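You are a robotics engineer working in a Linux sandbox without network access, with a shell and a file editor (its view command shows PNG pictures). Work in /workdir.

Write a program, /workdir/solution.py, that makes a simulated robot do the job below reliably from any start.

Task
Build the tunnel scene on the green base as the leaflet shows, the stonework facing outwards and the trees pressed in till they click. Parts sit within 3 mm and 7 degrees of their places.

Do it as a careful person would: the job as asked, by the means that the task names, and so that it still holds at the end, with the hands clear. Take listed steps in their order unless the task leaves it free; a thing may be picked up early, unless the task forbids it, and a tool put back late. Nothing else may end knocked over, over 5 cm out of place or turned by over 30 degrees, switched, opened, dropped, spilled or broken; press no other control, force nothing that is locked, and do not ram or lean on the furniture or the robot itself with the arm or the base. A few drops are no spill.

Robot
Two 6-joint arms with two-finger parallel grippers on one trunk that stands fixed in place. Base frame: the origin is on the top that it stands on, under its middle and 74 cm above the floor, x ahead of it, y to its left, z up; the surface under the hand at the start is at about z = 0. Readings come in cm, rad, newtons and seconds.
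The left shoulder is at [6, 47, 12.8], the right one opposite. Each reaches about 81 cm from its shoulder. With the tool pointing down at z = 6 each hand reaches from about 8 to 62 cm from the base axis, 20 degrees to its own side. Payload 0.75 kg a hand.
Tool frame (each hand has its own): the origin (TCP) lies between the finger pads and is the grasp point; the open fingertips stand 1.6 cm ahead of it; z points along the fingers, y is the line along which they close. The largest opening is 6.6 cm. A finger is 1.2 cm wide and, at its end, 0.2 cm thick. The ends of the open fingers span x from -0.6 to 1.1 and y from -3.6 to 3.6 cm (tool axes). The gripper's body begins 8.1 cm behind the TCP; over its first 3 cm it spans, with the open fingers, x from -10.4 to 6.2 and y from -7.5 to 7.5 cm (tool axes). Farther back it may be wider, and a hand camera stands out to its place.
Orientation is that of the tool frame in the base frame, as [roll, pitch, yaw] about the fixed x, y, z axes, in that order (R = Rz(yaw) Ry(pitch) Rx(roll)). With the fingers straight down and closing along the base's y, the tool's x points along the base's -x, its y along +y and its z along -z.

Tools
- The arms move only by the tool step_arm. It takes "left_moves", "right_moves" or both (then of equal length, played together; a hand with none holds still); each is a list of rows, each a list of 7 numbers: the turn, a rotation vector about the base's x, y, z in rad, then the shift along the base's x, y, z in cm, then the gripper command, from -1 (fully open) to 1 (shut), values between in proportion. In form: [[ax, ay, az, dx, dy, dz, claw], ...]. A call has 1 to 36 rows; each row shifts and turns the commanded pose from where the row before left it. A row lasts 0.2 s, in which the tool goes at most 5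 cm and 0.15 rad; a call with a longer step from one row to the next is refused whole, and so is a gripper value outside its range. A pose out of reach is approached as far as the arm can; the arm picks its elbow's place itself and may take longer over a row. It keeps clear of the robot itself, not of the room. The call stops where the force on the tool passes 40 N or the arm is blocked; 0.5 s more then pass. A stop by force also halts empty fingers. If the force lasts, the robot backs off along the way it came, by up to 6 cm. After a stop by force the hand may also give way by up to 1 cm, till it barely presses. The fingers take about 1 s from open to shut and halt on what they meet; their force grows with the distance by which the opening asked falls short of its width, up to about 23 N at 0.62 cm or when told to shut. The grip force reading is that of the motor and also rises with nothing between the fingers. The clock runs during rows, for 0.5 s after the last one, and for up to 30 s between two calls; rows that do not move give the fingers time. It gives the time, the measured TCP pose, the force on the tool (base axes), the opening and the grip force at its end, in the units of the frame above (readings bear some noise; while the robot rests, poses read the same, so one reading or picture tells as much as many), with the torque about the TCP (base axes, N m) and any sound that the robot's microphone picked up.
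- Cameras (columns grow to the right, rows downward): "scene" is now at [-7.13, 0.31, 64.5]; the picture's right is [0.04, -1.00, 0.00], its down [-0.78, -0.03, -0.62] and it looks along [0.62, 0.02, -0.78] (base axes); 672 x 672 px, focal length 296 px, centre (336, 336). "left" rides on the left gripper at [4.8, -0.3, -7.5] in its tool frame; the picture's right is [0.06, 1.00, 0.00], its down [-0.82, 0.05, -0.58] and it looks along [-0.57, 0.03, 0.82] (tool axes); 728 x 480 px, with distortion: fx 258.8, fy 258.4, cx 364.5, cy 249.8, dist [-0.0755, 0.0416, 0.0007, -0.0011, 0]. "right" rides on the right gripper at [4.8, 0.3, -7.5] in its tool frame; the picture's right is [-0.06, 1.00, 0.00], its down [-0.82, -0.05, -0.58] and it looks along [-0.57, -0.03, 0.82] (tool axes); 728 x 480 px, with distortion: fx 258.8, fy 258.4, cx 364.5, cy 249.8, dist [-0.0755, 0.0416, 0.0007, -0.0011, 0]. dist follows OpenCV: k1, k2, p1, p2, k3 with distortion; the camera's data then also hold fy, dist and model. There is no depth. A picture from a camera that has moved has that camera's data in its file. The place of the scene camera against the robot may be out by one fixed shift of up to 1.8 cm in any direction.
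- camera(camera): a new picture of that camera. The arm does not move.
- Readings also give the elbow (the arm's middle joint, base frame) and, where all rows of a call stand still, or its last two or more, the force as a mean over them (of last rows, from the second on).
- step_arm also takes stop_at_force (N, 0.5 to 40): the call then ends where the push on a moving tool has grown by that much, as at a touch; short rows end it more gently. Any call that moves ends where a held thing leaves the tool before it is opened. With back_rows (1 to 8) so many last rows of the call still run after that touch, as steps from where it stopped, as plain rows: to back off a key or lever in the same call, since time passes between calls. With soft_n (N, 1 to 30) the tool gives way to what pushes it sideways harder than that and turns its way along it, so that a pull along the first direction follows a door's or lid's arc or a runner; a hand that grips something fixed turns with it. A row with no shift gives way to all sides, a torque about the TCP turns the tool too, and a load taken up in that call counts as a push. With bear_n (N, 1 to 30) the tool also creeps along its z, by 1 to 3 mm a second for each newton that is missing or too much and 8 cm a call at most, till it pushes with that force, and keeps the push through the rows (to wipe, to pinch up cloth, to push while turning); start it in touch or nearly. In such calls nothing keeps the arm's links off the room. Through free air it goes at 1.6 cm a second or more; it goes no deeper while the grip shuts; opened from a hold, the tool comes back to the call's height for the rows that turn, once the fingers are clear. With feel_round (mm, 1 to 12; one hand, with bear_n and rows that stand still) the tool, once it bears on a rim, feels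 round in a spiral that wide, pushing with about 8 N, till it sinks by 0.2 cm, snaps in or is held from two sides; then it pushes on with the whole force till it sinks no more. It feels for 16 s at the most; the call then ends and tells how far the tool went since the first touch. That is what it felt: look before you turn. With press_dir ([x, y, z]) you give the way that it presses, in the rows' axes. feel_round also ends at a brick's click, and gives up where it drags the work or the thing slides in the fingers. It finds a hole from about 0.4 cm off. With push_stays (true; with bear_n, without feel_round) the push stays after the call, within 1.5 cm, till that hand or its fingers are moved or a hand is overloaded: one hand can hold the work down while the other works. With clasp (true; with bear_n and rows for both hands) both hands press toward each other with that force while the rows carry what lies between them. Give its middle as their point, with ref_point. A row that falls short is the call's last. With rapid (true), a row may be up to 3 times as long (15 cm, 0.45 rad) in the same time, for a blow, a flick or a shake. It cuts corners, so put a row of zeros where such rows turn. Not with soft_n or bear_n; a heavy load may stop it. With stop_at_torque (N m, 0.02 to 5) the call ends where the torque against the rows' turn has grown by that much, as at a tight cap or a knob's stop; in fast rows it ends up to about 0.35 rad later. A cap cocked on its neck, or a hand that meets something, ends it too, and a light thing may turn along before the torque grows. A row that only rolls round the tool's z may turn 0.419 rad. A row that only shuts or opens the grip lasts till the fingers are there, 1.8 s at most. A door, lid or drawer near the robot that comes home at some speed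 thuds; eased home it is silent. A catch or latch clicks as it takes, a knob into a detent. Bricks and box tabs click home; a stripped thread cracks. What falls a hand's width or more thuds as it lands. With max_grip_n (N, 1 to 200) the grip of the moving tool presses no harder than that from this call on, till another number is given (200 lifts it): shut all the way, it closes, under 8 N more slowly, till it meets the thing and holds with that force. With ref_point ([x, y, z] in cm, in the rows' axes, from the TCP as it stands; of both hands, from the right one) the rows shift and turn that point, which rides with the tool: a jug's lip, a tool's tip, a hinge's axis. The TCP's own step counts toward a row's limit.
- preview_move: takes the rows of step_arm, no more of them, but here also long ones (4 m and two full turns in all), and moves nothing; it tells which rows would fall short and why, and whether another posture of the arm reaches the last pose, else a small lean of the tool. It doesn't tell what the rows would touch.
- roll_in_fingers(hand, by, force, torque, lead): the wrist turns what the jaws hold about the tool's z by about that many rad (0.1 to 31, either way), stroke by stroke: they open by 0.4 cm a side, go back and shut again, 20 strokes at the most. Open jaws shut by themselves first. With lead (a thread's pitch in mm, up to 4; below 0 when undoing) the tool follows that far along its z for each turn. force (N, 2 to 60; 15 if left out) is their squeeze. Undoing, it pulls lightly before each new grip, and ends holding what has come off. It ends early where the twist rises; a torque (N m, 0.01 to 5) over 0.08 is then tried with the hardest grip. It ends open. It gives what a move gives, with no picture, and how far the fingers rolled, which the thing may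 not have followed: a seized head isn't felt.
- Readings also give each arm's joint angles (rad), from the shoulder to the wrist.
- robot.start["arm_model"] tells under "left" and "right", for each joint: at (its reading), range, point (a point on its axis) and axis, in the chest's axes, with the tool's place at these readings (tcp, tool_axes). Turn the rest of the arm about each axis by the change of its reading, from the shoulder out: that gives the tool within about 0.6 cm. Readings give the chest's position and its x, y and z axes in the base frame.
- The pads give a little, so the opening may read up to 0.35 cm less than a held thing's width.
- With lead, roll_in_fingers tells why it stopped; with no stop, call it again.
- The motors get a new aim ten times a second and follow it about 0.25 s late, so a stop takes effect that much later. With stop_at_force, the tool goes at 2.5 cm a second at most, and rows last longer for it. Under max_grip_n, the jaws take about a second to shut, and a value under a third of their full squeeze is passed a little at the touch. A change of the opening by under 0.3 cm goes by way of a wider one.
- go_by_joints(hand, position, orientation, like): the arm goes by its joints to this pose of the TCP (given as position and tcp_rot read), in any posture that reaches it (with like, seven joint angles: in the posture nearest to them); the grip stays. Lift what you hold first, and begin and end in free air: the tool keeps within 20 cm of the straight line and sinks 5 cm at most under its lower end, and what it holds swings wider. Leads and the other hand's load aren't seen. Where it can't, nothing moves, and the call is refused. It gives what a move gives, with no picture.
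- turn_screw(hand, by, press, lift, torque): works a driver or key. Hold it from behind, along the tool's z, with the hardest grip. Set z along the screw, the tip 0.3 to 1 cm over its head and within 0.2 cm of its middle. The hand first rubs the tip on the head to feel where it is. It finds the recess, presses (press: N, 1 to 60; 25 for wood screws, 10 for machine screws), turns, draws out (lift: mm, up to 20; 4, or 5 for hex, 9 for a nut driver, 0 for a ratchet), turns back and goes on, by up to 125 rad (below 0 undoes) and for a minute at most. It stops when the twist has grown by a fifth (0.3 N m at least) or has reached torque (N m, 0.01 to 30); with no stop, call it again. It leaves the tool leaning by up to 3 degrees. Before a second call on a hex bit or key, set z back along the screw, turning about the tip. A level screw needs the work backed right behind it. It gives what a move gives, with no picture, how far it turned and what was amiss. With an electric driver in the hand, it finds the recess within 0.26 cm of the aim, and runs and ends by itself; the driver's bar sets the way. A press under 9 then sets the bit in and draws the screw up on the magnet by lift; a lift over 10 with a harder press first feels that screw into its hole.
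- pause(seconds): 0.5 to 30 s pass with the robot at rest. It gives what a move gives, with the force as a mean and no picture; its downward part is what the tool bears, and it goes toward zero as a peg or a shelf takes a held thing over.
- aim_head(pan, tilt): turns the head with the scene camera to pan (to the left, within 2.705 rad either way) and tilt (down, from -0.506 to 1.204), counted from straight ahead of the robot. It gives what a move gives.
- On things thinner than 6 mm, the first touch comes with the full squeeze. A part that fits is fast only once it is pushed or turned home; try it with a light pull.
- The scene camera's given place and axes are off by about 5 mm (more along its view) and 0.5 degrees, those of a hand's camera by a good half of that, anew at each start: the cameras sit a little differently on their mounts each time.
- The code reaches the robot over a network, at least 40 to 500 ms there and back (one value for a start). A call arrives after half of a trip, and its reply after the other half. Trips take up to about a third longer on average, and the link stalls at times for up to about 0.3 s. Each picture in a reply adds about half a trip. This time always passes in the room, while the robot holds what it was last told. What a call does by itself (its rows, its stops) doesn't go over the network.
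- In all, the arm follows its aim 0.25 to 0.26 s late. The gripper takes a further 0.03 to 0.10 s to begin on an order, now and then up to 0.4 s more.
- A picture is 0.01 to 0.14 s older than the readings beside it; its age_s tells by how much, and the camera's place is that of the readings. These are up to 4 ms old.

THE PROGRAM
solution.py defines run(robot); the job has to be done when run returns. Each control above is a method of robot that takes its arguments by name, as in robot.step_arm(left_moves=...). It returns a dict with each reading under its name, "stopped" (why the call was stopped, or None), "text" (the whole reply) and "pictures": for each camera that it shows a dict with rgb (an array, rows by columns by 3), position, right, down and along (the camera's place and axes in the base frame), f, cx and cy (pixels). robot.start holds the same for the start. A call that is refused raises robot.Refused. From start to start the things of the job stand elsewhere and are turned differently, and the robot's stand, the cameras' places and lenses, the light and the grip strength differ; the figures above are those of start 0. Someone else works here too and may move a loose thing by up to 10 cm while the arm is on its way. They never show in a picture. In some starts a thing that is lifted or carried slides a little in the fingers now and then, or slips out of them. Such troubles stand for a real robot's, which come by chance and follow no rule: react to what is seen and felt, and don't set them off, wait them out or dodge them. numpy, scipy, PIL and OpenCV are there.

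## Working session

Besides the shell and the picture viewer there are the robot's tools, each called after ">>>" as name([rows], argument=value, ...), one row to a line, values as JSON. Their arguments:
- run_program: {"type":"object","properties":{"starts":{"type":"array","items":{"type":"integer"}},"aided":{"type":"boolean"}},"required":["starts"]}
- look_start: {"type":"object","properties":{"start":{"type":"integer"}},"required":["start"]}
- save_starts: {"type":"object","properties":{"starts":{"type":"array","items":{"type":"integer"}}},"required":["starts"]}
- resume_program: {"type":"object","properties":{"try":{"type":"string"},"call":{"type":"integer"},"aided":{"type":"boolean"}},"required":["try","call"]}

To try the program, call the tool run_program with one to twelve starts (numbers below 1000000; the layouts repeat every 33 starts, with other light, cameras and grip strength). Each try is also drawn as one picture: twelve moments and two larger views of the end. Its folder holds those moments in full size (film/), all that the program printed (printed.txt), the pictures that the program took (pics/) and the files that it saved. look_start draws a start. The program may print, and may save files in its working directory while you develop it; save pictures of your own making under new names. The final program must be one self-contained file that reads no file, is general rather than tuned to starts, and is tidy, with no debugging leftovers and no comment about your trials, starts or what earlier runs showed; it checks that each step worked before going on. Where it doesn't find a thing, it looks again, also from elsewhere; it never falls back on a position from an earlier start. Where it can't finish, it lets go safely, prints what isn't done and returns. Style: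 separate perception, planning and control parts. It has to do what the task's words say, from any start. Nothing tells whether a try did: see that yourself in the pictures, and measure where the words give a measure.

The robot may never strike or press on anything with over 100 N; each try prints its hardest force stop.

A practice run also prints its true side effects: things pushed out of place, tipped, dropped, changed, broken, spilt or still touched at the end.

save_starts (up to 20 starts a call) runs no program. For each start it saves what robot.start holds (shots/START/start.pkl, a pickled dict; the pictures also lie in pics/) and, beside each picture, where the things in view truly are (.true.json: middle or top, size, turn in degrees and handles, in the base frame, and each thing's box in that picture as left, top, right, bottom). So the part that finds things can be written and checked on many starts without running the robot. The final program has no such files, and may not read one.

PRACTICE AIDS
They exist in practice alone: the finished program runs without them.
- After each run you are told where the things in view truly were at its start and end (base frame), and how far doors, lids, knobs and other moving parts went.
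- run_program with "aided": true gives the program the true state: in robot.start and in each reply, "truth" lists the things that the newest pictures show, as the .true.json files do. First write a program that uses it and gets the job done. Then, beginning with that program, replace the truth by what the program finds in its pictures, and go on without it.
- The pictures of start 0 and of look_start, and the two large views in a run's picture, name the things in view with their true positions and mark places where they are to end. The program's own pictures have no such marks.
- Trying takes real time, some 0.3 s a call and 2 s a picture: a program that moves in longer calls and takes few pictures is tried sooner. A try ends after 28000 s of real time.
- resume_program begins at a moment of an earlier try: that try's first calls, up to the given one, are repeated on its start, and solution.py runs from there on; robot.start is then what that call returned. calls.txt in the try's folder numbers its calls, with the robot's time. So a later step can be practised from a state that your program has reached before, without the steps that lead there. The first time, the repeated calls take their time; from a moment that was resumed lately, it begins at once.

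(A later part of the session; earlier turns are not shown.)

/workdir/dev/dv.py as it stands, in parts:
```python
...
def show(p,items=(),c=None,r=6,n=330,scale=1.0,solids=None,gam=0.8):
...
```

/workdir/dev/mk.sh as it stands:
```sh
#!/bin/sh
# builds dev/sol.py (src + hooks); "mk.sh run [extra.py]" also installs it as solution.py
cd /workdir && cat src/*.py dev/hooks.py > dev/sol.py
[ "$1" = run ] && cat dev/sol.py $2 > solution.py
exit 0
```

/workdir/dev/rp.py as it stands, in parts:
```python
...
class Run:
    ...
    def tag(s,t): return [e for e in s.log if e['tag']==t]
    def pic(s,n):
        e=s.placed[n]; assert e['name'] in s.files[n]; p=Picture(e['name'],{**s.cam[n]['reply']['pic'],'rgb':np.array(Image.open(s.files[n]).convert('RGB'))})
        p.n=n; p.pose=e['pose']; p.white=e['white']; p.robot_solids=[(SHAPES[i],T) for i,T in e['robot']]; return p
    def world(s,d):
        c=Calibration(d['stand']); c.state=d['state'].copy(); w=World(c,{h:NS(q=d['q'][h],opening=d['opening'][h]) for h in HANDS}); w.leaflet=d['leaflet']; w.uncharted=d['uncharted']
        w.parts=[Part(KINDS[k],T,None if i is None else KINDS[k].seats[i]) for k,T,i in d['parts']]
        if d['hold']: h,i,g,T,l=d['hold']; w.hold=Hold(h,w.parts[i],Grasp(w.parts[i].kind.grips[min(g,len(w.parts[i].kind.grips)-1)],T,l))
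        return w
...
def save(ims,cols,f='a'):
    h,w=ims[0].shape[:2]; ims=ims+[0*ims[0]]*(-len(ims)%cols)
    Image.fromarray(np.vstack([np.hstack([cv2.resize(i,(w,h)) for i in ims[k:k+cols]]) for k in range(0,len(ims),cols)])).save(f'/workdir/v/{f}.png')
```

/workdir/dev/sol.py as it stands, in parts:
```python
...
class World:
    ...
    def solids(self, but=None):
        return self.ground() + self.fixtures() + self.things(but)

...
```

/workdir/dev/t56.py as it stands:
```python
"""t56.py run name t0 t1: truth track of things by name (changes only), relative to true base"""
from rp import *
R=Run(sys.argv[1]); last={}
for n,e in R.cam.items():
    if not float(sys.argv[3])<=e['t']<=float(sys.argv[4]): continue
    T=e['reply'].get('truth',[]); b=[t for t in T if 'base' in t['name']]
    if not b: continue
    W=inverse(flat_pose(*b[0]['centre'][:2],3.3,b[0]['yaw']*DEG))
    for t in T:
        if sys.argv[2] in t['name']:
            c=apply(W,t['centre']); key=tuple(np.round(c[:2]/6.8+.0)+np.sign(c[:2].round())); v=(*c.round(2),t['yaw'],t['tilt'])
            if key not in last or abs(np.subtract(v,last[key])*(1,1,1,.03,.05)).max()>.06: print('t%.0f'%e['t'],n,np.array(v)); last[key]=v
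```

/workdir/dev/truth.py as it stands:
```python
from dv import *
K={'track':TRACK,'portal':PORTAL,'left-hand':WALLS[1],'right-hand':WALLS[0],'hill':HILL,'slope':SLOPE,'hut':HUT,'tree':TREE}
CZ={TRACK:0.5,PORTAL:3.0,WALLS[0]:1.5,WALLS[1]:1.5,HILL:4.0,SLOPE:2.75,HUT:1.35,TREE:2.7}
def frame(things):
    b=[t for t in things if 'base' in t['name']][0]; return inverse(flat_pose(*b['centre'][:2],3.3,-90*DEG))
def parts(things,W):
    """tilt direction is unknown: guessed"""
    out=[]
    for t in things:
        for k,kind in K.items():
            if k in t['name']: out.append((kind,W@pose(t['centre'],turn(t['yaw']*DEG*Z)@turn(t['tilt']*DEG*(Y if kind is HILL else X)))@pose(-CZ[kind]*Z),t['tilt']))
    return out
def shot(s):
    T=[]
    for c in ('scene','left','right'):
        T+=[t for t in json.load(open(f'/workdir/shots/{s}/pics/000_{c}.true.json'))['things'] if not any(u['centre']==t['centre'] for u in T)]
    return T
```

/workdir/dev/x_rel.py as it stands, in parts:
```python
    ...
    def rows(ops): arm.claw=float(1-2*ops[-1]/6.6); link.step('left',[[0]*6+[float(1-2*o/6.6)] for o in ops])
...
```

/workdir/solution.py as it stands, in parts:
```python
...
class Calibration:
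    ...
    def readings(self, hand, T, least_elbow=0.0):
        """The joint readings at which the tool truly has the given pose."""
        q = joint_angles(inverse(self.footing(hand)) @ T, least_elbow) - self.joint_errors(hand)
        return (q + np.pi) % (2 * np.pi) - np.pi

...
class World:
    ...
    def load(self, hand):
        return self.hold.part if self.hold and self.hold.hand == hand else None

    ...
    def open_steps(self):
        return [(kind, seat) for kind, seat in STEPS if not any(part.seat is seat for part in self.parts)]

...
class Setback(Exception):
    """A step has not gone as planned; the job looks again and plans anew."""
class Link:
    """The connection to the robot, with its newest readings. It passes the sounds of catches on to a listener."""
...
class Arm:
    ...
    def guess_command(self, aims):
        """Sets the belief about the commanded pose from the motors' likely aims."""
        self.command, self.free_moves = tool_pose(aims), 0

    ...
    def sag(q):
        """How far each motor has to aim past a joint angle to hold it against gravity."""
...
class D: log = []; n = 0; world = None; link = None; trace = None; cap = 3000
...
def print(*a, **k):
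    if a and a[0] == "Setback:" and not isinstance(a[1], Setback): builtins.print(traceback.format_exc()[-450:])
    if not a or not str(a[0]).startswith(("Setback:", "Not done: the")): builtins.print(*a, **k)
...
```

```bash
cd /workdir/runs && for d in 01[5-9]_* 02[0-5]_*; do [ -f $d/trace.txt ] && awk -v d=$d '/plan /{k=$3; if ($3 ~ /hand/) k="wall"} /left the tool|left the fingers|has slipped|thud/{ printf "%s t%s %s %s; ", d, $1, k, ($0 ~ /slipped/ ? "slip" : "DROP"); f=1} /VERDICT/{ if (f) print $3,$4,$5; f=0} END{if (f) print "(no verdict)"}' $d/trace.txt; done | sed 's/_start/_/g' | cut -c1-200
```

```text
015_18 t446  DROP; 015_18 t448  DROP; (no verdict)
017_132 t177 track DROP; 017_132 t180 track DROP; OK  
017_133 t1785 slope slip; ['hut 28.96 t0
017_139 t1711 tree DROP; 017_139 t1711 tree DROP; OK  
017_145 t1328 slope DROP; 017_145 t1331 slope DROP; OK  
017_154 t253 track slip; 017_154 t266 track DROP; 017_154 t267 track DROP; ['track 14.95 t0
020_166 t963 slope slip; OK  
020_178 t242 track DROP; 020_178 t244 track DROP; OK  
024_216 t897 hill slip; OK  
025_217 t189 track DROP; 025_217 t191 track DROP; OK  
025_218 t353 portal slip; OK  
025_230 t283 track DROP; 025_230 t287 track DROP; OK  
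```

```bash
cd /workdir && ls -d runs/01[3-9]* runs/02[0-2]* | sed 's#runs/##; s/_start/_/' | tr '\n' ' '; echo; ls -t dev/*.py | grep -v -E '/(t|e)[0-9]+\.py' | head -20 | tr '\n' ' '; for r in runs/016* runs/018* runs/019* runs/021* runs/022*; do echo "$r: $(tail -2 $r/printed.txt | tr '\n' ' ' | cut -c1-140)"; done
```

```text
013_4 014_1 014_25 015_0 015_18 016_15 016_19 016_25 017_132 017_133 017_137 017_139 017_142 017_144 017_145 017_147 017_154 017_157 017_158 017_163 018_7 019_7 020_165 020_166 020_172 020_175 020_177 020_178 020_180 020_184 020_187 020_190 020_191 020_196 021_191 022_191 
dev/sol.py dev/hooks.py dev/x_rel.py dev/p2.py dev/p1.py dev/x_foot.py dev/calls.py dev/an7.py dev/an6.py dev/an5.py dev/an3.py dev/an4.py dev/an2.py dev/x_rock.py dev/x_prev.py dev/x_ins.py dev/tr.py dev/v1.py dev/an1.py dev/rp.py runs/016_start15: VERDICT ['hill 27.71 t90 y78', 'slope 24.45 t0 y180', 'slope 21.14 t0 y0', 'hut 21.88 t0 y45', 'tree 32.70 t90 y0', 'tree 21.71 t90 y0', 'tr
runs/016_start19: VERDICT OK 2 setbacks t 1866 cpu 136 mem 151 pics 273 
runs/016_start25: VERDICT ['tree 23.50 t0 y0', 'tree 26.93 t0 y0'] 41 setbacks t 2951 cpu 171 mem 156 pics 394 
runs/018_start7: ['stopped', 'text', 'left hand would fall short', 'truth', 'pictures'] left hand would fall short: row 9 (row 9: the arm would meet the robo
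runs/019_start7: ['stopped', 'text', 'every row is in reach', 'truth', 'pictures'] every row is in reach 0 setbacks t 55 cpu 11 mem 93 pics 0 
runs/021_start191: 0.36 410.1 2.12 [([39.2, 1.1, 6.3], 0)]   cam  None [([39.2, 1.1, 6.3], 0)] 
runs/022_start191: E 666 555 000 222 444 555 555 333 888 191919 202020 202020 0 setbacks t 1335 cpu 3 mem 91 pics 0 
```

```bash
cd /workdir/dev && cat > x_drop.py <<'E'

# practice only: opens the fingers in mid-carry to exercise the recovery
D.cap = 3800
_step = Link.step
class Inj: rng = None; steps = None
def step(self, hand, rows):
    if Inj.rng is None:
        Inj.rng = np.random.default_rng(int(abs(sum(self.readings["left_position"]) * 1e4 + self.readings["left_tcp_rot"][0] * 1e3)))
        Inj.steps = {int(Inj.rng.choice(c)) for c in ([2, 3, 99], [4, 5, 6, 7], [8, 8, 11, 11, 9, 13])}
    w = D.world
    if w and w.load(hand) and len(rows) >= 13 and abs(np.sum(rows, 0)[3:6]).max() > 6 and 15 - len(w.open_steps()) in Inj.steps:
        Inj.steps.discard(15 - len(w.open_steps()))
        k = int(Inj.rng.integers(2, len(rows) - 7))
        _step(self, hand, [r[:6] + [-1.0 if i >= k else r[6]] for i, r in enumerate(rows[:k + 4])])
        _step(self, hand, [[0] * 6 + [1.0]] * 2)
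        for arm in self.arms.values(): arm.guess_command(arm.q + arm.sag(arm.q)) if arm.hand == hand else 0
        raise Setback("INJECTED: the held thing left the tool")
    return _step(self, hand, rows)
Link.step = step
E
./mk.sh run dev/x_drop.py && cd .. && dev/py -c "
import solution; print('ok')"
```

```text
ok
```

>>> run_program(starts=[231,233,236,238,240,243,245,248,251,254,257,261], aided=true)

```text
start 231: the program ran to its end; ended at 1699 s after 908 calls; force stops 0; side effects: none; picture: runs/026_start231/film.png
truly, at the start (base frame, cm): scenic base middle [39.1, -0.5, 2.2], turned -90.0 degrees; double track middle [23.2, -0.5, 2.3], turned -90.0 degrees; painted portal middle [48.0, 24.0, 5.3], turned -90.0 degrees; painted left-hand wall middle [38.0, 28.0, 3.8], turned -90.0 degrees; painted right-hand wall middle [38.0, 20.0, 3.8], turned -90.0 degrees; grassy slope middle [31.5, -21.0, 4.6], turned -90.0 degrees; double track middle [23.2, -24.5, 2.3], turned -90.0 degrees; painted portal middle [43.0, 24.0, 5.3], turned -90.0 degrees; painted left-hand wall middle [33.0, 28.0, 3.8], turned -90.0 degrees; painted right-hand wall middle [33.0, 20.0, 3.8], turned -90.0 degrees; grassy slope middle [41.3, -39.9, 3.5], turned -8.0 degrees; hollow hill middle [40.8, -20.1, 5.9], turned -89.0 degrees; lineside hut middle [17.5, -19.5, 1.4], turned -29.0 degrees; model tree middle [17.4, 34.6, 3.5], turned -137.0 degrees; model tree middle [16.8, -8.2, 3.5], turned -97.0 degrees; model tree middle [17.6, 17.2, 3.5], turned -16.0 degrees
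truly, at the end (base frame, cm): scenic base middle [39.0, -0.4, 2.2], turned -90.0 degrees; double track middle [39.0, 7.0, 3.5], turned -90.0 degrees; painted portal middle [39.1, 3.0, 6.3], turned -180.0 degrees; painted left-hand wall middle [31.4, -3.9, 4.8], turned 0.0 degrees; painted right-hand wall middle [31.4, 3.0, 4.8], turned -180.0 degrees; grassy slope middle [31.4, -0.5, 6.1], turned -89.0 degrees; double track middle [39.1, -7.9, 3.5], turned -90.0 degrees; painted portal middle [39.1, -3.9, 6.3], turned 0.0 degrees; grassy slope middle [46.7, -0.4, 6.1], turned 90.0 degrees; hollow hill middle [39.0, -0.5, 7.3], turned -90.0 degrees; lineside hut middle [32.9, -11.0, 4.4], turned -89.0 degrees; model tree middle [32.0, 10.0, 6.0], turned -137.0 degrees; model tree middle [46.9, -12.4, 6.0], turned -121.0 degrees; model tree middle [46.5, 11.1, 6.0], turned 20.0 degrees; red lead middle [32.1, 62.4, 0.2]; yellow lead middle [36.9, 60.7, 0.2]
VERDICT OK 0
2 setbacks t 1698 cpu 175 mem 168 pics 248

start 233: the program ran to its end; ended at 3387 s after 1498 calls; force stops 0; side effects: none; picture: runs/026_start233/film.png
truly, at the start (base frame, cm): scenic base middle [29.1, 4.5, 2.2], turned -90.0 degrees; double track middle [13.2, 4.5, 2.3], turned -90.0 degrees; painted portal middle [38.0, 29.0, 5.3], turned -90.0 degrees; painted left-hand wall middle [28.0, 33.0, 3.8], turned -90.0 degrees; painted right-hand wall middle [28.0, 25.0, 3.8], turned -90.0 degrees; grassy slope middle [21.5, -16.0, 4.6], turned -90.0 degrees; double track middle [13.2, -19.5, 2.3], turned -90.0 degrees; painted portal middle [33.0, 29.0, 5.3], turned -90.0 degrees; painted left-hand wall middle [23.0, 33.0, 3.8], turned -90.0 degrees; painted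 right-hand wall middle [23.0, 25.0, 3.8], turned -90.0 degrees; grassy slope middle [25.3, -33.8, 3.5], turned -76.0 degrees; hollow hill middle [31.7, -23.2, 5.9], turned 173.0 degrees; lineside hut middle [4.4, -16.6, 1.4], turned -92.0 degrees; model tree middle [46.7, 31.7, 3.5], turned 110.0 degrees; model tree middle [29.2, 42.0, 3.5], turned 88.0 degrees; model tree middle [4.0, 27.6, 3.5], turned -95.0 degrees
truly, at the end (base frame, cm): scenic base middle [29.1, 4.5, 2.2], turned -90.0 degrees; double track middle [29.1, 11.9, 3.5], turned -90.0 degrees; painted portal middle [29.1, 7.9, 6.3], turned 180.0 degrees; painted left-hand wall middle [21.5, 1.1, 4.8], turned 0.0 degrees; painted right-hand wall middle [21.5, 7.9, 4.8], turned -180.0 degrees; grassy slope middle [20.6, -16.1, 4.6], turned -82.0 degrees; double track middle [29.1, -3.0, 3.5], turned -90.0 degrees; painted portal middle [29.1, 1.1, 6.3], turned 0.0 degrees; painted left-hand wall middle [36.7, 7.9, 4.8], turned 180.0 degrees; painted right-hand wall middle [36.7, 1.1, 4.8], turned 0.0 degrees; grassy slope middle [25.3, -33.8, 3.5], turned -76.0 degrees; hollow hill middle [4.2, 23.3, 2.9], turned 174.0 degrees; lineside hut middle [4.4, -16.6, 1.4], turned -92.0 degrees; model tree middle [46.7, 31.7, 3.5], turned 110.0 degrees; model tree middle [29.2, 42.0, 3.5], turned 88.0 degrees; model tree middle [6.8, 33.8, 1.3], turned 12.0 degrees
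VERDICT ['hill 31.51 t90 y96', 'slope 26.25 t0 y172', 'slope 20.67 t0 y8'] 7
30 setbacks t 3387 cpu 422 mem 184 pics 449

start 236: the program ran to its end; ended at 1898 s after 826 calls; force stops 0; side effects: none; picture: runs/026_start236/film.png
truly, at the start (base frame, cm): scenic base middle [29.1, 4.5, 2.2], turned -90.0 degrees; double track middle [13.2, 4.5, 2.3], turned -90.0 degrees; painted portal middle [38.0, 29.0, 5.3], turned -90.0 degrees; painted left-hand wall middle [28.0, 33.0, 3.8], turned -90.0 degrees; painted right-hand wall middle [28.0, 25.0, 3.8], turned -90.0 degrees; grassy slope middle [4.8, -13.2, 3.5], turned -80.0 degrees; double track middle [13.2, -19.5, 2.3], turned -90.0 degrees; painted portal middle [33.0, 29.0, 5.3], turned -90.0 degrees; painted left-hand wall middle [23.0, 33.0, 3.8], turned -90.0 degrees; painted right-hand wall middle [23.0, 25.0, 3.8], turned -90.0 degrees; grassy slope middle [43.0, -25.6, 4.0], turned -160.0 degrees; hollow hill middle [26.1, -16.6, 5.9], turned 112.0 degrees; lineside hut middle [8.8, -6.5, 1.4], turned 75.0 degrees; model tree middle [5.7, 12.9, 3.5], turned 43.0 degrees; model tree middle [3.8, 7.4, 3.5], turned -58.0 degrees; model tree middle [-6.0, 21.0, 1.3], turned 75.0 degrees
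truly, at the end (base frame, cm): scenic base middle [29.1, 4.5, 2.2], turned -90.0 degrees; double track middle [29.1, 11.9, 3.5], turned -90.0 degrees; painted portal middle [29.1, 7.9, 6.3], turned -180.0 degrees; painted left-hand wall middle [42.8, 15.6, 0.6], turned -117.0 degrees; painted right-hand wall middle [21.5, 7.9, 4.8], turned 180.0 degrees; grassy slope middle [4.8, -13.2, 3.5], turned -80.0 degrees; double track middle [29.1, -2.9, 3.5], turned -90.0 degrees; painted portal middle [29.1, 1.1, 6.3], turned 0.0 degrees; painted left-hand wall middle [36.6, 8.0, 4.8], turned 180.0 degrees; painted right-hand wall middle [36.7, 1.1, 4.8], turned 0.0 degrees; grassy slope middle [43.0, -25.6, 4.0], turned -160.0 degrees; hollow hill middle [26.1, -16.6, 5.9], turned 112.0 degrees; lineside hut middle [8.8, -6.5, 1.4], turned 75.0 degrees; model tree middle [5.7, 12.9, 3.5], turned 43.0 degrees; model tree middle [3.8, 7.4, 3.5], turned -58.0 degrees; model tree middle [-6.0, 21.0, 1.3], turned 75.0 degrees
VERDICT ['left-hand wall 16.58 t0 y180', 'hill 21.36 t0 y158', 'slope 30.80 t33 y110'] 8
35 setbacks t 1898 cpu 366 mem 174 pics 320

start 238: the program ran to its end; ended at 2950 s after 1132 calls; force stops 5, the hardest at 45 N; side effects: none; picture: runs/026_start238/film.png
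truly, at the start (base frame, cm): scenic base middle [34.1, 4.5, 2.2], turned -90.0 degrees; double track middle [18.2, 4.5, 2.3], turned -90.0 degrees; painted portal middle [43.0, 29.0, 5.3], turned -90.0 degrees; painted left-hand wall middle [33.0, 33.0, 3.8], turned -90.0 degrees; painted right-hand wall middle [33.0, 25.0, 3.8], turned -90.0 degrees; grassy slope middle [40.2, -22.5, 4.6], turned -128.0 degrees; double track middle [18.2, -19.5, 2.3], turned -90.0 degrees; painted portal middle [38.0, 29.0, 5.3], turned -90.0 degrees; painted left-hand wall middle [28.0, 33.0, 3.8], turned -90.0 degrees; painted right-hand wall middle [28.0, 25.0, 3.8], turned -90.0 degrees; grassy slope middle [29.8, -27.1, 4.6], turned 149.0 degrees; hollow hill middle [9.5, -19.0, 4.8], turned -167.0 degrees; lineside hut middle [17.5, -30.5, 1.4], turned 58.0 degrees; model tree middle [16.9, 38.3, 3.5], turned 37.0 degrees; model tree middle [11.0, 1.0, 3.5], turned -22.0 degrees; model tree middle [9.0, 23.1, 3.5], turned 55.0 degrees
truly, at the end (base frame, cm): scenic base middle [34.1, 4.5, 2.2], turned -90.0 degrees; double track middle [34.1, 11.9, 3.5], turned -90.0 degrees; painted portal middle [23.2, 3.8, 3.2], turned 158.0 degrees; painted left-hand wall middle [39.4, 7.9, 3.6], turned -123.0 degrees; painted right-hand wall middle [63.1, 28.2, 0.3], turned -82.0 degrees; grassy slope middle [39.8, -37.3, 3.5], turned 141.0 degrees; double track middle [34.1, -2.9, 3.5], turned -90.0 degrees; painted left-hand wall middle [28.0, 33.0, 3.8], turned -90.0 degrees; grassy slope middle [29.9, -27.4, 4.6], turned 153.0 degrees; hollow hill middle [7.3, -9.7, 4.8], turned -166.0 degrees; lineside hut middle [17.5, -30.5, 1.4], turned 58.0 degrees; model tree middle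 [16.9, 38.3, 3.5], turned 37.0 degrees; model tree middle [11.0, 1.0, 3.5], turned -22.0 degrees; model tree middle [9.0, 23.1, 3.5], turned 55.0 degrees; yellow lead middle [31.9, 65.7, 0.2]; red lead middle [27.1, 67.4, 0.2]
VERDICT ['portal 11.65 t84 y158', 'portal 12.05 t84 y22', 'right-hand wall 34.83 t90 y81'] 9
31 setbacks t 2949 cpu 415 mem 184 pics 423

start 240: the program ran to its end; ended at 4143 s after 1643 calls; force stops 0; side effects: none; picture: runs/026_start240/film.png
truly, at the start (base frame, cm): scenic base middle [34.1, 4.5, 2.2], turned -90.0 degrees; double track middle [18.2, 4.5, 2.3], turned -90.0 degrees; painted portal middle [43.0, 29.0, 5.3], turned -90.0 degrees; painted left-hand wall middle [33.0, 33.0, 3.8], turned -90.0 degrees; painted right-hand wall middle [33.0, 25.0, 3.8], turned -90.0 degrees; grassy slope middle [26.8, -28.8, 4.6], turned 8.0 degrees; double track middle [18.2, -19.5, 2.3], turned -90.0 degrees; painted portal middle [38.0, 29.0, 5.3], turned -90.0 degrees; painted left-hand wall middle [28.0, 33.0, 3.8], turned -90.0 degrees; painted right-hand wall middle [28.0, 25.0, 3.8], turned -90.0 degrees; grassy slope middle [11.1, -25.6, 3.5], turned 94.0 degrees; hollow hill middle [47.3, -28.3, 4.8], turned -26.0 degrees; lineside hut middle [40.0, -17.8, 2.5], turned 169.0 degrees; model tree middle [17.5, 38.9, 3.5], turned -46.0 degrees; model tree middle [35.1, 52.5, 1.3], turned -153.0 degrees; model tree middle [13.8, 16.2, 3.5], turned -178.0 degrees
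truly, at the end (base frame, cm): scenic base middle [34.1, 4.5, 2.2], turned -90.0 degrees; double track middle [34.1, 11.9, 3.5], turned -90.0 degrees; painted portal middle [34.1, 7.9, 6.3], turned -180.0 degrees; painted left-hand wall middle [41.7, 8.0, 4.8], turned -180.0 degrees; painted right-hand wall middle [26.5, 7.9, 4.8], turned -180.0 degrees; grassy slope middle [26.8, -28.8, 4.6], turned 8.0 degrees; double track middle [34.1, -2.9, 3.5], turned -90.0 degrees; painted portal middle [34.1, 1.1, 6.3], turned 0.0 degrees; painted left-hand wall middle [26.5, 1.1, 4.8], turned 0.0 degrees; painted right-hand wall middle [41.6, 1.1, 4.8], turned 0.0 degrees; grassy slope middle [11.1, -25.6, 3.5], turned 94.0 degrees; hollow hill middle [63.6, -22.2, 4.8], turned 161.0 degrees; lineside hut middle [40.0, -17.8, 2.5], turned 169.0 degrees; model tree middle [17.5, 38.9, 3.5], turned -46.0 degrees; model tree middle [35.1, 52.5, 1.3], turned -153.0 degrees; model tree middle [13.8, 16.2, 3.5], turned -178.0 degrees
VERDICT ['hill 39.87 t175 y109', 'slope 36.55 t0 y82', 'slope 33.33 t0 y98'] 7
23 setbacks t 4142 cpu 578 mem 194 pics 601

start 243: the program ran to its end; ended at 4046 s after 1758 calls; force stops 0; side effects: none; picture: runs/026_start243/film.png
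truly, at the start (base frame, cm): scenic base middle [34.1, 9.5, 2.2], turned -90.0 degrees; double track middle [18.2, 9.5, 2.3], turned -90.0 degrees; painted portal middle [43.0, 34.0, 5.3], turned -90.0 degrees; painted left-hand wall middle [33.0, 38.0, 3.8], turned -90.0 degrees; painted right-hand wall middle [33.0, 30.0, 3.8], turned -90.0 degrees; grassy slope middle [28.8, -13.7, 4.6], turned 162.0 degrees; double track middle [18.2, -14.5, 2.3], turned -90.0 degrees; painted portal middle [38.0, 34.0, 5.3], turned -90.0 degrees; painted left-hand wall middle [28.0, 38.0, 3.8], turned -90.0 degrees; painted right-hand wall middle [28.0, 30.0, 3.8], turned -90.0 degrees; grassy slope middle [27.0, -25.2, 4.2], turned 139.0 degrees; hollow hill middle [39.0, -11.5, 5.9], turned -90.0 degrees; lineside hut middle [41.1, -28.1, 1.4], turned 90.0 degrees; model tree middle [9.7, 16.6, 3.5], turned -42.0 degrees; model tree middle [20.8, 49.3, 3.5], turned 146.0 degrees; model tree middle [17.1, -1.4, 2.4], turned -63.0 degrees
truly, at the end (base frame, cm): scenic base middle [34.1, 9.5, 2.2], turned -90.0 degrees; double track middle [34.1, 16.9, 3.5], turned -90.0 degrees; painted portal middle [34.1, 6.1, 6.3], turned 0.0 degrees; painted left-hand wall middle [41.7, 13.0, 4.8], turned -180.0 degrees; painted right-hand wall middle [26.5, 12.9, 4.8], turned -180.0 degrees; grassy slope middle [49.0, 6.3, 4.3], turned -66.0 degrees; double track middle [34.1, 2.0, 3.5], turned -90.0 degrees; painted portal middle [34.1, 12.9, 6.3], turned -180.0 degrees; painted left-hand wall middle [26.5, 6.1, 4.8], turned 0.0 degrees; painted right-hand wall middle [41.7, 6.1, 4.8], turned 0.0 degrees; grassy slope middle [41.8, 9.5, 6.1], turned 90.0 degrees; hollow hill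 middle [34.0, 9.5, 7.3], turned -90.0 degrees; lineside hut middle [41.1, -28.1, 1.4], turned 90.0 degrees; model tree middle [9.7, 16.6, 3.5], turned -42.0 degrees; model tree middle [20.8, 49.3, 3.5], turned 146.0 degrees; model tree middle [17.3, -1.8, 2.4], turned -63.0 degrees
VERDICT ['slope 15.40 t0 y180', 'hut 30.29 t0 y180', 'tree 24.87 t90 y0'] 5
16 setbacks t 4045 cpu 501 mem 196 pics 597

start 245: the program ran to its end; ended at 2432 s after 1188 calls; force stops 0; side effects: none; picture: runs/026_start245/film.png
truly, at the start (base frame, cm): scenic base middle [39.1, -0.5, 2.2], turned -90.0 degrees; double track middle [23.2, -0.5, 2.3], turned -90.0 degrees; painted portal middle [48.0, 24.0, 5.3], turned -90.0 degrees; painted left-hand wall middle [38.0, 28.0, 3.8], turned -90.0 degrees; painted right-hand wall middle [38.0, 20.0, 3.8], turned -90.0 degrees; grassy slope middle [47.4, -21.8, 4.6], turned 3.0 degrees; double track middle [23.2, -24.5, 2.3], turned -90.0 degrees; painted portal middle [43.0, 24.0, 5.3], turned -90.0 degrees; painted left-hand wall middle [33.0, 28.0, 3.8], turned -90.0 degrees; painted right-hand wall middle [33.0, 20.0, 3.8], turned -90.0 degrees; grassy slope middle [37.0, -30.1, 4.6], turned -82.0 degrees; hollow hill middle [53.2, -36.3, 4.9], turned 176.0 degrees; lineside hut middle [15.3, -24.6, 1.4], turned -131.0 degrees; model tree middle [39.5, 37.1, 3.5], turned -150.0 degrees; model tree middle [20.1, 33.2, 3.5], turned 46.0 degrees; model tree middle [19.0, 16.6, 3.5], turned -98.0 degrees
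truly, at the end (base frame, cm): scenic base middle [39.1, -0.5, 2.2], turned -90.0 degrees; double track middle [39.1, 6.9, 3.5], turned -90.0 degrees; painted portal middle [39.1, -3.9, 6.3], turned 0.0 degrees; painted right-hand wall middle [31.5, 2.9, 4.8], turned 180.0 degrees; grassy slope middle [46.8, -0.5, 6.1], turned 91.0 degrees; double track middle [39.1, -7.9, 3.5], turned -90.0 degrees; painted portal middle [39.1, 2.9, 6.3], turned -180.0 degrees; painted left-hand wall middle [31.5, -3.9, 4.8], turned 0.0 degrees; painted right-hand wall middle [46.6, -4.0, 4.8], turned 0.0 degrees; grassy slope middle [31.4, -0.5, 6.1], turned -90.0 degrees; hollow hill middle [39.1, -0.5, 7.3], turned -90.0 degrees; lineside hut middle [32.9, -11.0, 4.4], turned -90.0 degrees; model tree middle [32.1, 10.0, 6.0], turned 177.0 degrees; model tree middle [46.6, 11.0, 6.0], turned 59.0 degrees; model tree middle [46.9, -12.5, 6.0], turned -149.0 degrees; red lead middle [32.1, 62.4, 0.2]
VERDICT OK 0
7 setbacks t 2431 cpu 227 mem 166 pics 324

start 248: the program ran to its end; ended at 1814 s after 932 calls; force stops 0; side effects: none; picture: runs/026_start248/film.png
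truly, at the start (base frame, cm): scenic base middle [39.1, -0.5, 2.2], turned -90.0 degrees; double track middle [23.2, -0.5, 2.3], turned -90.0 degrees; painted portal middle [48.0, 24.0, 5.3], turned -90.0 degrees; painted left-hand wall middle [38.0, 28.0, 3.8], turned -90.0 degrees; painted right-hand wall middle [38.0, 20.0, 3.8], turned -90.0 degrees; grassy slope middle [15.4, -30.0, 3.5], turned 6.0 degrees; double track middle [23.2, -24.5, 2.3], turned -90.0 degrees; painted portal middle [43.0, 24.0, 5.3], turned -90.0 degrees; painted left-hand wall middle [33.0, 28.0, 3.8], turned -90.0 degrees; painted right-hand wall middle [33.0, 20.0, 3.8], turned -90.0 degrees; grassy slope middle [14.2, -15.2, 3.5], turned -103.0 degrees; hollow hill middle [47.2, -28.8, 5.9], turned 154.0 degrees; lineside hut middle [38.8, -33.3, 2.5], turned -36.0 degrees; model tree middle [23.1, 36.8, 3.5], turned -85.0 degrees; model tree middle [13.3, 12.2, 3.5], turned 27.0 degrees; model tree middle [19.2, 31.6, 3.5], turned -3.0 degrees
truly, at the end (base frame, cm): scenic base middle [39.1, -0.5, 2.2], turned -90.0 degrees; double track middle [39.1, 7.0, 3.5], turned -90.0 degrees; painted portal middle [39.1, 2.9, 6.3], turned -180.0 degrees; painted left-hand wall middle [31.5, -3.9, 4.8], turned 0.0 degrees; painted right-hand wall middle [31.5, 3.0, 4.8], turned 180.0 degrees; grassy slope middle [31.4, -0.5, 6.1], turned -90.0 degrees; double track middle [39.1, -7.9, 3.5], turned -90.0 degrees; painted portal middle [39.1, -3.9, 6.3], turned 0.0 degrees; grassy slope middle [46.8, -0.5, 6.1], turned 89.0 degrees; hollow hill middle [39.1, -0.5, 7.3], turned -90.0 degrees; lineside hut middle [32.9, -11.0, 4.4], turned -90.0 degrees; model tree middle [46.6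, 11.0, 6.0], turned -102.0 degrees; model tree middle [46.9, -12.5, 6.0], turned -12.0 degrees; model tree middle [32.1, 10.0, 6.0], turned -13.0 degrees; red lead middle [32.1, 62.4, 0.2]; yellow lead middle [36.9, 60.7, 0.2]
VERDICT OK 0
3 setbacks t 1814 cpu 178 mem 174 pics 256

start 251: the program ran to its end; ended at 2240 s after 1199 calls; force stops 0; side effects: none; picture: runs/026_start251/film.png
truly, at the start (base frame, cm): scenic base middle [39.5, 9.5, 2.2], turned -91.0 degrees; double track middle [23.6, 9.7, 2.3], turned -91.0 degrees; painted portal middle [48.7, 33.9, 5.3], turned -91.0 degrees; painted left-hand wall middle [38.7, 38.0, 3.8], turned -91.0 degrees; painted right-hand wall middle [38.6, 30.0, 3.8], turned -91.0 degrees; grassy slope middle [14.9, -16.1, 3.5], turned -26.0 degrees; double track middle [23.3, -14.3, 2.3], turned -91.0 degrees; painted portal middle [43.7, 34.0, 5.3], turned -91.0 degrees; painted left-hand wall middle [33.7, 38.1, 3.8], turned -91.0 degrees; painted right-hand wall middle [33.6, 30.1, 3.8], turned -91.0 degrees; grassy slope middle [13.5, -3.6, 3.5], turned -166.0 degrees; hollow hill middle [44.2, -11.6, 5.9], turned -91.0 degrees; lineside hut middle [37.1, -23.0, 2.5], turned -39.0 degrees; model tree middle [14.2, 36.3, 3.5], turned 77.0 degrees; model tree middle [41.5, 43.9, 3.5], turned 84.0 degrees; model tree middle [22.8, 22.7, 2.4], turned 137.0 degrees
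truly, at the end (base frame, cm): scenic base middle [39.5, 9.5, 2.2], turned -91.0 degrees; double track middle [39.6, 17.0, 3.5], turned -90.0 degrees; painted portal middle [39.6, 12.9, 6.3], turned 179.0 degrees; painted right-hand wall middle [32.0, 13.0, 4.8], turned -180.0 degrees; grassy slope middle [31.8, 9.6, 6.1], turned -91.0 degrees; double track middle [39.4, 2.1, 3.5], turned 89.0 degrees; painted portal middle [39.5, 6.1, 6.3], turned -1.0 degrees; painted left-hand wall middle [31.9, 6.2, 4.8], turned -1.0 degrees; painted right-hand wall middle [47.1, 6.0, 4.8], turned -1.0 degrees; grassy slope middle [47.2, 9.5, 6.1], turned 89.0 degrees; hollow hill middle [39.5, 9.5, 7.3], turned -91.0 degrees; lineside hut middle [33.2, -0.9, 4.4], turned -91.0 degrees; model tree middle [47.1, 20.9, 6.0], turned 149.0 degrees; model tree middle [47.2, -2.6, 6.0], turned 13.0 degrees; model tree middle [32.6, 20.1, 6.0], turned -8.0 degrees; scenery work board middle [35.9, 9.5, 1.2], turned -91.0 degrees
VERDICT OK 0
6 setbacks t 2240 cpu 220 mem 164 pics 331

start 254: the program ran to its end; ended at 2481 s after 1069 calls; force stops 0; side effects: none; picture: runs/026_start254/film.png
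truly, at the start (base frame, cm): scenic base middle [34.1, -0.5, 2.2], turned -90.0 degrees; double track middle [18.2, -0.5, 2.3], turned -90.0 degrees; painted portal middle [43.0, 24.0, 5.3], turned -90.0 degrees; painted left-hand wall middle [33.0, 28.0, 3.8], turned -90.0 degrees; painted right-hand wall middle [33.0, 20.0, 3.8], turned -90.0 degrees; grassy slope middle [28.5, -27.0, 4.6], turned -104.0 degrees; double track middle [18.2, -24.5, 2.3], turned -90.0 degrees; painted portal middle [38.0, 24.0, 5.3], turned -90.0 degrees; painted left-hand wall middle [28.0, 28.0, 3.8], turned -90.0 degrees; painted right-hand wall middle [28.0, 20.0, 3.8], turned -90.0 degrees; grassy slope middle [31.5, -37.5, 3.5], turned 2.0 degrees; hollow hill middle [39.0, -21.5, 5.9], turned -90.0 degrees; lineside hut middle [41.7, -31.0, 2.5], turned 100.0 degrees; model tree middle [10.8, 2.3, 3.5], turned 81.0 degrees; model tree middle [33.8, 36.5, 3.5], turned 131.0 degrees; model tree middle [19.8, 35.5, 3.5], turned 78.0 degrees
truly, at the end (base frame, cm): scenic base middle [34.1, -0.5, 2.2], turned -90.0 degrees; double track middle [34.1, 6.9, 3.5], turned -90.0 degrees; painted portal middle [34.0, 2.9, 6.3], turned -180.0 degrees; painted left-hand wall middle [26.5, -3.9, 4.8], turned 0.0 degrees; painted right-hand wall middle [41.6, -3.9, 4.8], turned 0.0 degrees; grassy slope middle [41.8, -0.5, 6.1], turned 90.0 degrees; double track middle [34.1, -7.9, 3.5], turned -90.0 degrees; painted portal middle [34.1, -3.9, 6.3], turned 0.0 degrees; painted left-hand wall middle [41.7, 2.9, 4.8], turned 180.0 degrees; painted right-hand wall middle [26.5, 2.9, 4.8], turned -180.0 degrees; grassy slope middle [26.4, -0.5, 6.1], turned -90.0 degrees; hollow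 hill middle [34.1, -0.5, 7.3], turned -90.0 degrees; lineside hut middle [27.9, -11.0, 4.4], turned -90.0 degrees; model tree middle [41.9, -12.5, 6.0], turned 61.0 degrees; model tree middle [27.1, 10.0, 6.0], turned 99.0 degrees; model tree middle [41.6, 11.0, 6.0], turned 57.0 degrees
VERDICT OK 0
6 setbacks t 2479 cpu 223 mem 171 pics 289

start 257: the program ran to its end; ended at 2154 s after 907 calls; force stops 0; side effects: none; picture: runs/026_start257/film.png
truly, at the start (base frame, cm): scenic base middle [39.3, 4.5, 2.2], turned -91.0 degrees; double track middle [23.4, 4.7, 2.3], turned -91.0 degrees; painted portal middle [48.5, 28.9, 5.3], turned -91.0 degrees; painted left-hand wall middle [38.5, 33.0, 3.8], turned -91.0 degrees; painted right-hand wall middle [38.4, 25.1, 3.8], turned -91.0 degrees; grassy slope middle [36.7, -20.7, 4.6], turned -114.0 degrees; double track middle [23.1, -19.3, 2.3], turned -91.0 degrees; painted portal middle [43.5, 29.0, 5.3], turned -91.0 degrees; painted left-hand wall middle [33.5, 33.1, 3.8], turned -91.0 degrees; painted right-hand wall middle [33.4, 25.1, 3.8], turned -91.0 degrees; grassy slope middle [36.3, -31.1, 4.0], turned -115.0 degrees; hollow hill middle [48.7, -33.6, 4.8], turned -104.0 degrees; lineside hut middle [46.6, -23.6, 2.5], turned 75.0 degrees; model tree middle [24.0, 15.0, 2.4], turned 108.0 degrees; model tree middle [15.0, 8.1, 3.5], turned -74.0 degrees; model tree middle [30.4, 39.4, 3.5], turned -27.0 degrees
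truly, at the end (base frame, cm): scenic base middle [39.3, 4.5, 2.2], turned -91.0 degrees; double track middle [39.4, 12.0, 3.5], turned -91.0 degrees; painted portal middle [39.3, 7.9, 6.3], turned 179.0 degrees; painted right-hand wall middle [31.7, 8.1, 4.8], turned 179.0 degrees; grassy slope middle [47.0, 4.4, 6.1], turned 89.0 degrees; double track middle [39.2, -2.9, 3.5], turned -91.0 degrees; painted portal middle [39.2, 1.2, 6.3], turned -1.0 degrees; painted left-hand wall middle [31.6, 1.2, 4.8], turned -2.0 degrees; grassy slope middle [31.6, 4.6, 6.1], turned -90.0 degrees; hollow hill middle [39.2, 4.6, 7.3], turned -91.0 degrees; lineside hut middle [33.0, -5.8, 4.4], turned -91.0 degrees; model tree middle [46.9, 16.0, 6.0], turned -14.0 degrees; model tree middle [46.9, -7.5, 6.0], turned -116.0 degrees; model tree middle [32.4, 15.1, 6.0], turned 13.0 degrees; yellow lead middle [36.9, 65.7, 0.2]; red lead middle [32.1, 67.4, 0.2]
VERDICT ['left-hand wall 16.68 t0 y179'] 0
3 setbacks t 2151 cpu 175 mem 161 pics 242

start 261: the program ran to its end; ended at 2342 s after 947 calls; force stops 0; side effects: none; picture: runs/026_start261/film.png
truly, at the start (base frame, cm): scenic base middle [29.1, -0.5, 2.2], turned -90.0 degrees; double track middle [13.2, -0.5, 2.3], turned -90.0 degrees; painted portal middle [38.0, 24.0, 5.3], turned -90.0 degrees; painted left-hand wall middle [28.0, 28.0, 3.8], turned -90.0 degrees; painted right-hand wall middle [28.0, 20.0, 3.8], turned -90.0 degrees; grassy slope middle [5.1, -26.7, 3.5], turned -154.0 degrees; double track middle [13.2, -24.5, 2.3], turned -90.0 degrees; painted portal middle [33.0, 24.0, 5.3], turned -90.0 degrees; painted left-hand wall middle [23.0, 28.0, 3.8], turned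 -90.0 degrees; painted right-hand wall middle [23.0, 20.0, 3.8], turned -90.0 degrees; grassy slope middle [35.0, -37.4, 3.5], turned -168.0 degrees; hollow hill middle [21.1, -38.7, 4.8], turned -94.0 degrees; lineside hut middle [28.9, -23.2, 2.5], turned 167.0 degrees; model tree middle [40.3, 35.2, 1.3], turned -17.0 degrees; model tree middle [17.1, 39.3, 3.5], turned -56.0 degrees; model tree middle [9.1, 13.9, 3.5], turned -85.0 degrees
truly, at the end (base frame, cm): scenic base middle [29.1, -0.5, 2.2], turned -90.0 degrees; double track middle [29.1, 6.9, 3.5], turned -90.0 degrees; painted portal middle [29.1, -3.9, 6.3], turned 0.0 degrees; painted left-hand wall middle [36.7, 3.0, 4.8], turned -180.0 degrees; painted right-hand wall middle [36.7, -3.9, 4.8], turned 0.0 degrees; grassy slope middle [5.1, -26.7, 3.5], turned -154.0 degrees; double track middle [29.1, -7.9, 3.5], turned -90.0 degrees; painted portal middle [29.1, 2.9, 6.3], turned -180.0 degrees; painted left-hand wall middle [18.6, 36.9, 0.9], turned 67.0 degrees; painted right-hand wall middle [21.5, 2.9, 4.8], turned -180.0 degrees; grassy slope middle [35.0, -37.4, 3.5], turned -168.0 degrees; hollow hill middle [21.1, -38.7, 4.8], turned -94.0 degrees; lineside hut middle [28.9, -23.2, 2.5], turned 167.0 degrees; model tree middle [40.3, 35.3, 1.3], turned -17.0 degrees; model tree middle [15.1, 24.0, 5.0], turned -76.0 degrees; model tree middle [9.1, 13.9, 3.5], turned -85.0 degrees
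VERDICT ['left-hand wall 16.67 t0 y180', 'hill 39.11 t0 y4', 'slope 37.03 t0 y102'] 8
33 setbacks t 2341 cpu 455 mem 180 pics 325
```

```bash
cd /workdir/runs; for s in 236 261; do echo == $s; awk '/INJECTED/{f=1} f' 026_start$s/trace.txt | grep -E "plan |SETBACK|found|ABANDON" | sed 's/array(//g; s/  */ /g' | cut -c1-135 | awk '{k=$2 $3 $4 $5 $6; c[k]++; if (c[k]<=2) print}' | head -22; done
```

```text
== 236
 417 SETBACK INJECTED: the held thing left the tool 
 457 found portal [-24.52 8.88 -1.04] [ 8.23 -0.03 -0.1 ] agr 0.69 sup 0.58 spill 0.01 pat 1.83 ext 294
 457 plan portal [-3.4 0. ] ('left', 0, 'from', [-24.52, 8.88, -1.04]), 'to', [-3.4 , 0.01, 0.01]), 'tilt 0', 'call', 220)
 541 plan right-hand wall [3.4 7.58] ('left', 0, 'from', [-20.5 , -6.06, -1.02]), 'to', [3.4 , 7.59, 0.01]), 'tilt 0', 'call', 266)
 625 plan left-hand wall [-3.4 7.58] ('left', 0, 'from', [-28.49, -1.15, -1.02]), 'to', [-3.39, 7.61, 0.01]), 'tilt 8', 'call', 310)
 654 SETBACK INJECTED: the held thing left the tool 
 694 found left-hand wall [-11.87 12.6 -2.46] [-101.28 22.67 -26.93] agr 0.67 sup 0.93 spill 0.08 pat 0.88 ext 107
 694 plan left-hand wall [-3.4 7.58] ('left', 1, 'from', [-28.57, -6.04, -1.05]), 'to', [-3.39, 7.59, 0.01]), 'tilt 0', 'call', 344)
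 766 plan right-hand wall [-3.4 -7.58] ('left', 0, 'from', [-20.51, -1.06, -1.02]), 'to', [-3.39, -7.55, 0.02]), 'tilt 7', 'call', 383)
 856 plan left-hand wall [ 3.4 -7.58] None
 856 SETBACK no way is found to bring a left-hand wall to its seat 
 882 found left-hand wall [-11.89 12.46 -2.43] [-100.07 22.72 -23.94] agr 0.80 sup 0.91 spill 0.05 pat 0.95 ext 107
 882 plan left-hand wall [ 3.4 -7.58] None
 882 SETBACK no way is found to bring a left-hand wall to its seat 
 912 found left-hand wall [-11.9 12.47 -2.74] [-92.13 20. -28.7 ] agr 0.59 sup 0.90 spill 0.02 pat 1.13 ext 117
 942 found left-hand wall [-11.84 12.49 -2.34] [-106.13 19.5 -26.59] agr 0.78 sup 0.92 spill 0.04 pat 1.01 ext 120
 973 found left-hand wall [-11.87 12.44 -2.77] [-92.56 20.4 -25.45] agr 0.66 sup 0.93 spill 0.02 pat 1.01 ext 118
 1006 found left-hand wall [-11.83 12.47 -2.4 ] [-102.97 19.58 -26.45] agr 0.75 sup 0.92 spill 0.03 pat 1.06 ext 119
 1037 found left-hand wall [-11.82 12.45 -2.36] [-105.5 20.58 -25.96] agr 0.76 sup 0.92 spill 0.04 pat 0.85 ext 121
 1069 found left-hand wall [-11.85 12.41 -2.62] [-97.31 21.36 -24.36] agr 0.78 sup 0.91 spill 0.05 pat 0.92 ext 112
 1101 found left-hand wall [-11.86 12.47 -2.92] [-86.2 22.09 -25.11] agr 0.60 sup 0.92 spill 0.06 pat 1.12 ext 118
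 1131 found left-hand wall [-11.87 12.52 -2.73] [-99.46 18.11 -29.87] agr 0.61 sup 0.91 spill 0.07 pat 0.77 ext 104
== 261
 373 SETBACK INJECTED: the held thing left the tool 
 401 found portal [5.74 3.15 0.82] [ 38.61 105.11 97.83] agr 0.59 sup 0.89 spill 0.02 pat 2.34 ext 376
 401 plan portal [3.4 0. ] ('left', 0, 'from', [-24.52, 8.9 , -1.04]), 'to', [3.4 , 0.01, 0.01]), 'tilt 15', 'call', 168)
 474 plan portal [-3.4 0. ] ('right', 6, 'from', [5.74, 3.15, 0.82]), 'to', [ 12.5, -27.6, -3. ]), 'tilt 0', 'call', 205)
 542 plan portal [-3.4 0. ] ('left', 6, 'from', [ 12.34, -27.55, -2.96]), 'to', [-24.5, 3.9, -1. ]), 'tilt 53', 'call', 239)
 552 SETBACK the portal is not where it should be 
 570 found portal [ 17.38 -31.65 -2.56] [ 31.04 -115.9 -107.13] agr 0.65 sup 0.76 spill 0.00 pat 2.66 ext 358
 688 SETBACK the portal has slipped in the fingers 
 859 plan right-hand wall [3.4 7.58] ('left', 1, 'from', [-20.5 , -0.96, -0.99]), 'to', [3.4 , 7.59, 0.01]), 'tilt 15', 'call', 392)
 951 plan left-hand wall [-3.4 7.58] ('left', 1, 'from', [-28.52, -6.1 , -1.06]), 'to', [-3.39, 7.59, 0.01]), 'tilt 0', 'call', 436)
 971 SETBACK INJECTED: the held thing left the tool 
 1208 plan left-hand wall [-3.4 7.58] ('left', 1, 'from', [-28.54, -1.05, -1.06]), 'to', [-3.4 , 7.58, 0.02]), 'tilt 0', 'call', 536)
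 1302 plan right-hand wall [-3.4 -7.58] ('left', 0, 'from', [-20.5 , -6.07, -1.05]), 'to', [-3.4 , -7.57, 0.03]), 'tilt 7', 'call', 577
 1405 found left-hand wall [-36.84 -10.8 -1.09] [ -31.29 -149.07 -6.98] agr 0.79 sup 0.92 spill 0.00 pat 0.74 ext 110
 1405 plan left-hand wall [ 3.4 -7.58] ('left', 0, 'from', [-39.82, -12.04, -2.44]), 'to', [-30., -14., -1.]), 'tilt 15', 'call', 629)
 1417 SETBACK the tree has shifted 
 1422 plan left-hand wall [ 3.4 -7.58] ('left', 0, 'from', [-40.05, -12.2 , -2.33]), 'to', [-30., -14., -1.]), 'tilt 23', 'call', 635)
 1580 SETBACK no way is found to bring a left-hand wall to its seat 
 1597 found left-hand wall [-36.83 -10.81 -1.08] [ -32.11 -150.33 -6.11] agr 0.71 sup 0.92 spill 0.00 pat 1.11 ext 106
 1597 SETBACK no way is found to bring a left-hand wall to its seat 
 1646 found left-hand wall [-36.8 -10.81 -1.07] [ -31.54 -148.91 -7.27] agr 0.81 sup 0.89 spill 0.00 pat 0.46 ext 124
 1737 found left-hand wall [-36.8 -10.82 -1.08] [ -31.7 -149.31 -6.34] agr 0.75 sup 0.91 spill 0.00 pat 0.68 ext 128
```

```bash
cd /workdir/dev && cat t54.py; ls ../runs/026_start236/ ../runs/026_start236/film; ./py t56.py 026_257 "left-hand wall" 0 3000 | tail -3
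```

```text
"""random drop poses: t54.py seed seconds [kinds]"""
from t27 import *
rng=np.random.default_rng(int(sys.argv[1])); t00=time.time(); from collections import Counter; tally=Counter()
def case(seed,kinds):
    rng=np.random.default_rng(seed); s=int(rng.integers(33)); w=make(s); kind=kinds[rng.integers(len(kinds))]
    n=rng.choice([i for i,(k,_) in enumerate(STEPS) if k is kind]); w.parts=[Part(k,w.calibration.base()@T,T) for k,T in STEPS[:n]]
    while True:
        x=rng.uniform(*((-45,0) if kind is TREE else (-35,20) if kind in PLATES else (5,42))); y=rng.uniform(-32,13)
        ups=kind.rests+[Z]*(kind is TREE and rng.random()<.3)
        lying=pose(rotation=turn(rng.uniform(0,6.28)*Z)@swing(ups[rng.integers(len(ups))],Z))@pose(-kind.shape.middle); T=shifted(lying,np.array([x,y,0]))
        c=apply(T,kind.shape.corners); eye=np.array([x,y,1000.]); hs=(1-cast(w.ground(),eye,c*(1,1,0)-eye)[0])*1000
        if np.ptp(hs)>.05: continue
        T=shifted(T,(hs.max()-c[:,2].min())*Z)
        if clearance([(kind.shape,T[None])],w.things()+w.fixtures(),1)[0]>.3: break
    w.parts.append(Part(kind,T)); return w,kind,STEPS[n][1],s
KS=[TREE,TREE,HUT,HILL,SLOPE,SLOPE,PORTAL,*WALLS,TRACK]
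if __name__=='__main__':
  seed=int(sys.argv[1])
  while time.time()-t00<float(sys.argv[2]):
    seed+=1; w,kind,seat,s=case(seed,KS); T=w.parts[-1].pose; t0=time.time(); r=step(w,Planner(w),kind,seat,True,watch=False); bad=any(x in r for x in ('NONE','LOOP','NOROUTE'))
    tally[kind.name,bad]+=1
    if bad: print(seed,'lay',s,inverse(w.calibration.stand)[:2,3].round(),apply(T,kind.shape.middle).round(1),T[:3,2].round(1),'foot %.0f'%min(length((apply(T,kind.shape.middle)-w.calibration.footing(h)[:3,3])[:2]) for h in HANDS),r,'%.0fs'%(time.time()-t0),flush=True)
  print(sorted(tally.items()))
../runs/026_start236/:
calls.txt
film
film.png
log.pkl
pics
printed.txt
solution.py
trace.txt

../runs/026_start236/film:
00_0s.png
01_113s.png
02_280s.png
03_490s.png
04_766s.png
05_983s.png
06_1240s.png
07_1432s.png
08_1573s.png
09_1671s.png
10_1800s.png
11_1898s.png
t977 117 [ 3.43 -7.64  1.5  -1.    0.  ]
t1261 145 [ 3.53 -7.64  1.5  -2.    0.  ]
t1855 212 [ 3.43 -7.64  1.5  -2.    0.  ]
```

```bash
cd /workdir/dev && cat > v2.py <<'E'
"""v2.py run:t ...: the discover pictures at or before time t"""
from rp import *
ims=[]
for a in sys.argv[1:]:
    n,t=a.split(':'); R=Run(n); e=[e for e in R.tag('discover') if e['t']<=float(t) and len(e['pics'])==2][-1]; w=R.world(e['world'])
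    for k in e['pics']: ims.append(show(R.pic(k),[],e['centre'],9,330,solids=w.solids(),gam=.65))
save(ims,4)
E
./py v2.py 026_236:915 026_261:1600 026_233:3300 026_240:4100 026_243:4000 026_238:2900
```

```text
(no output)
```

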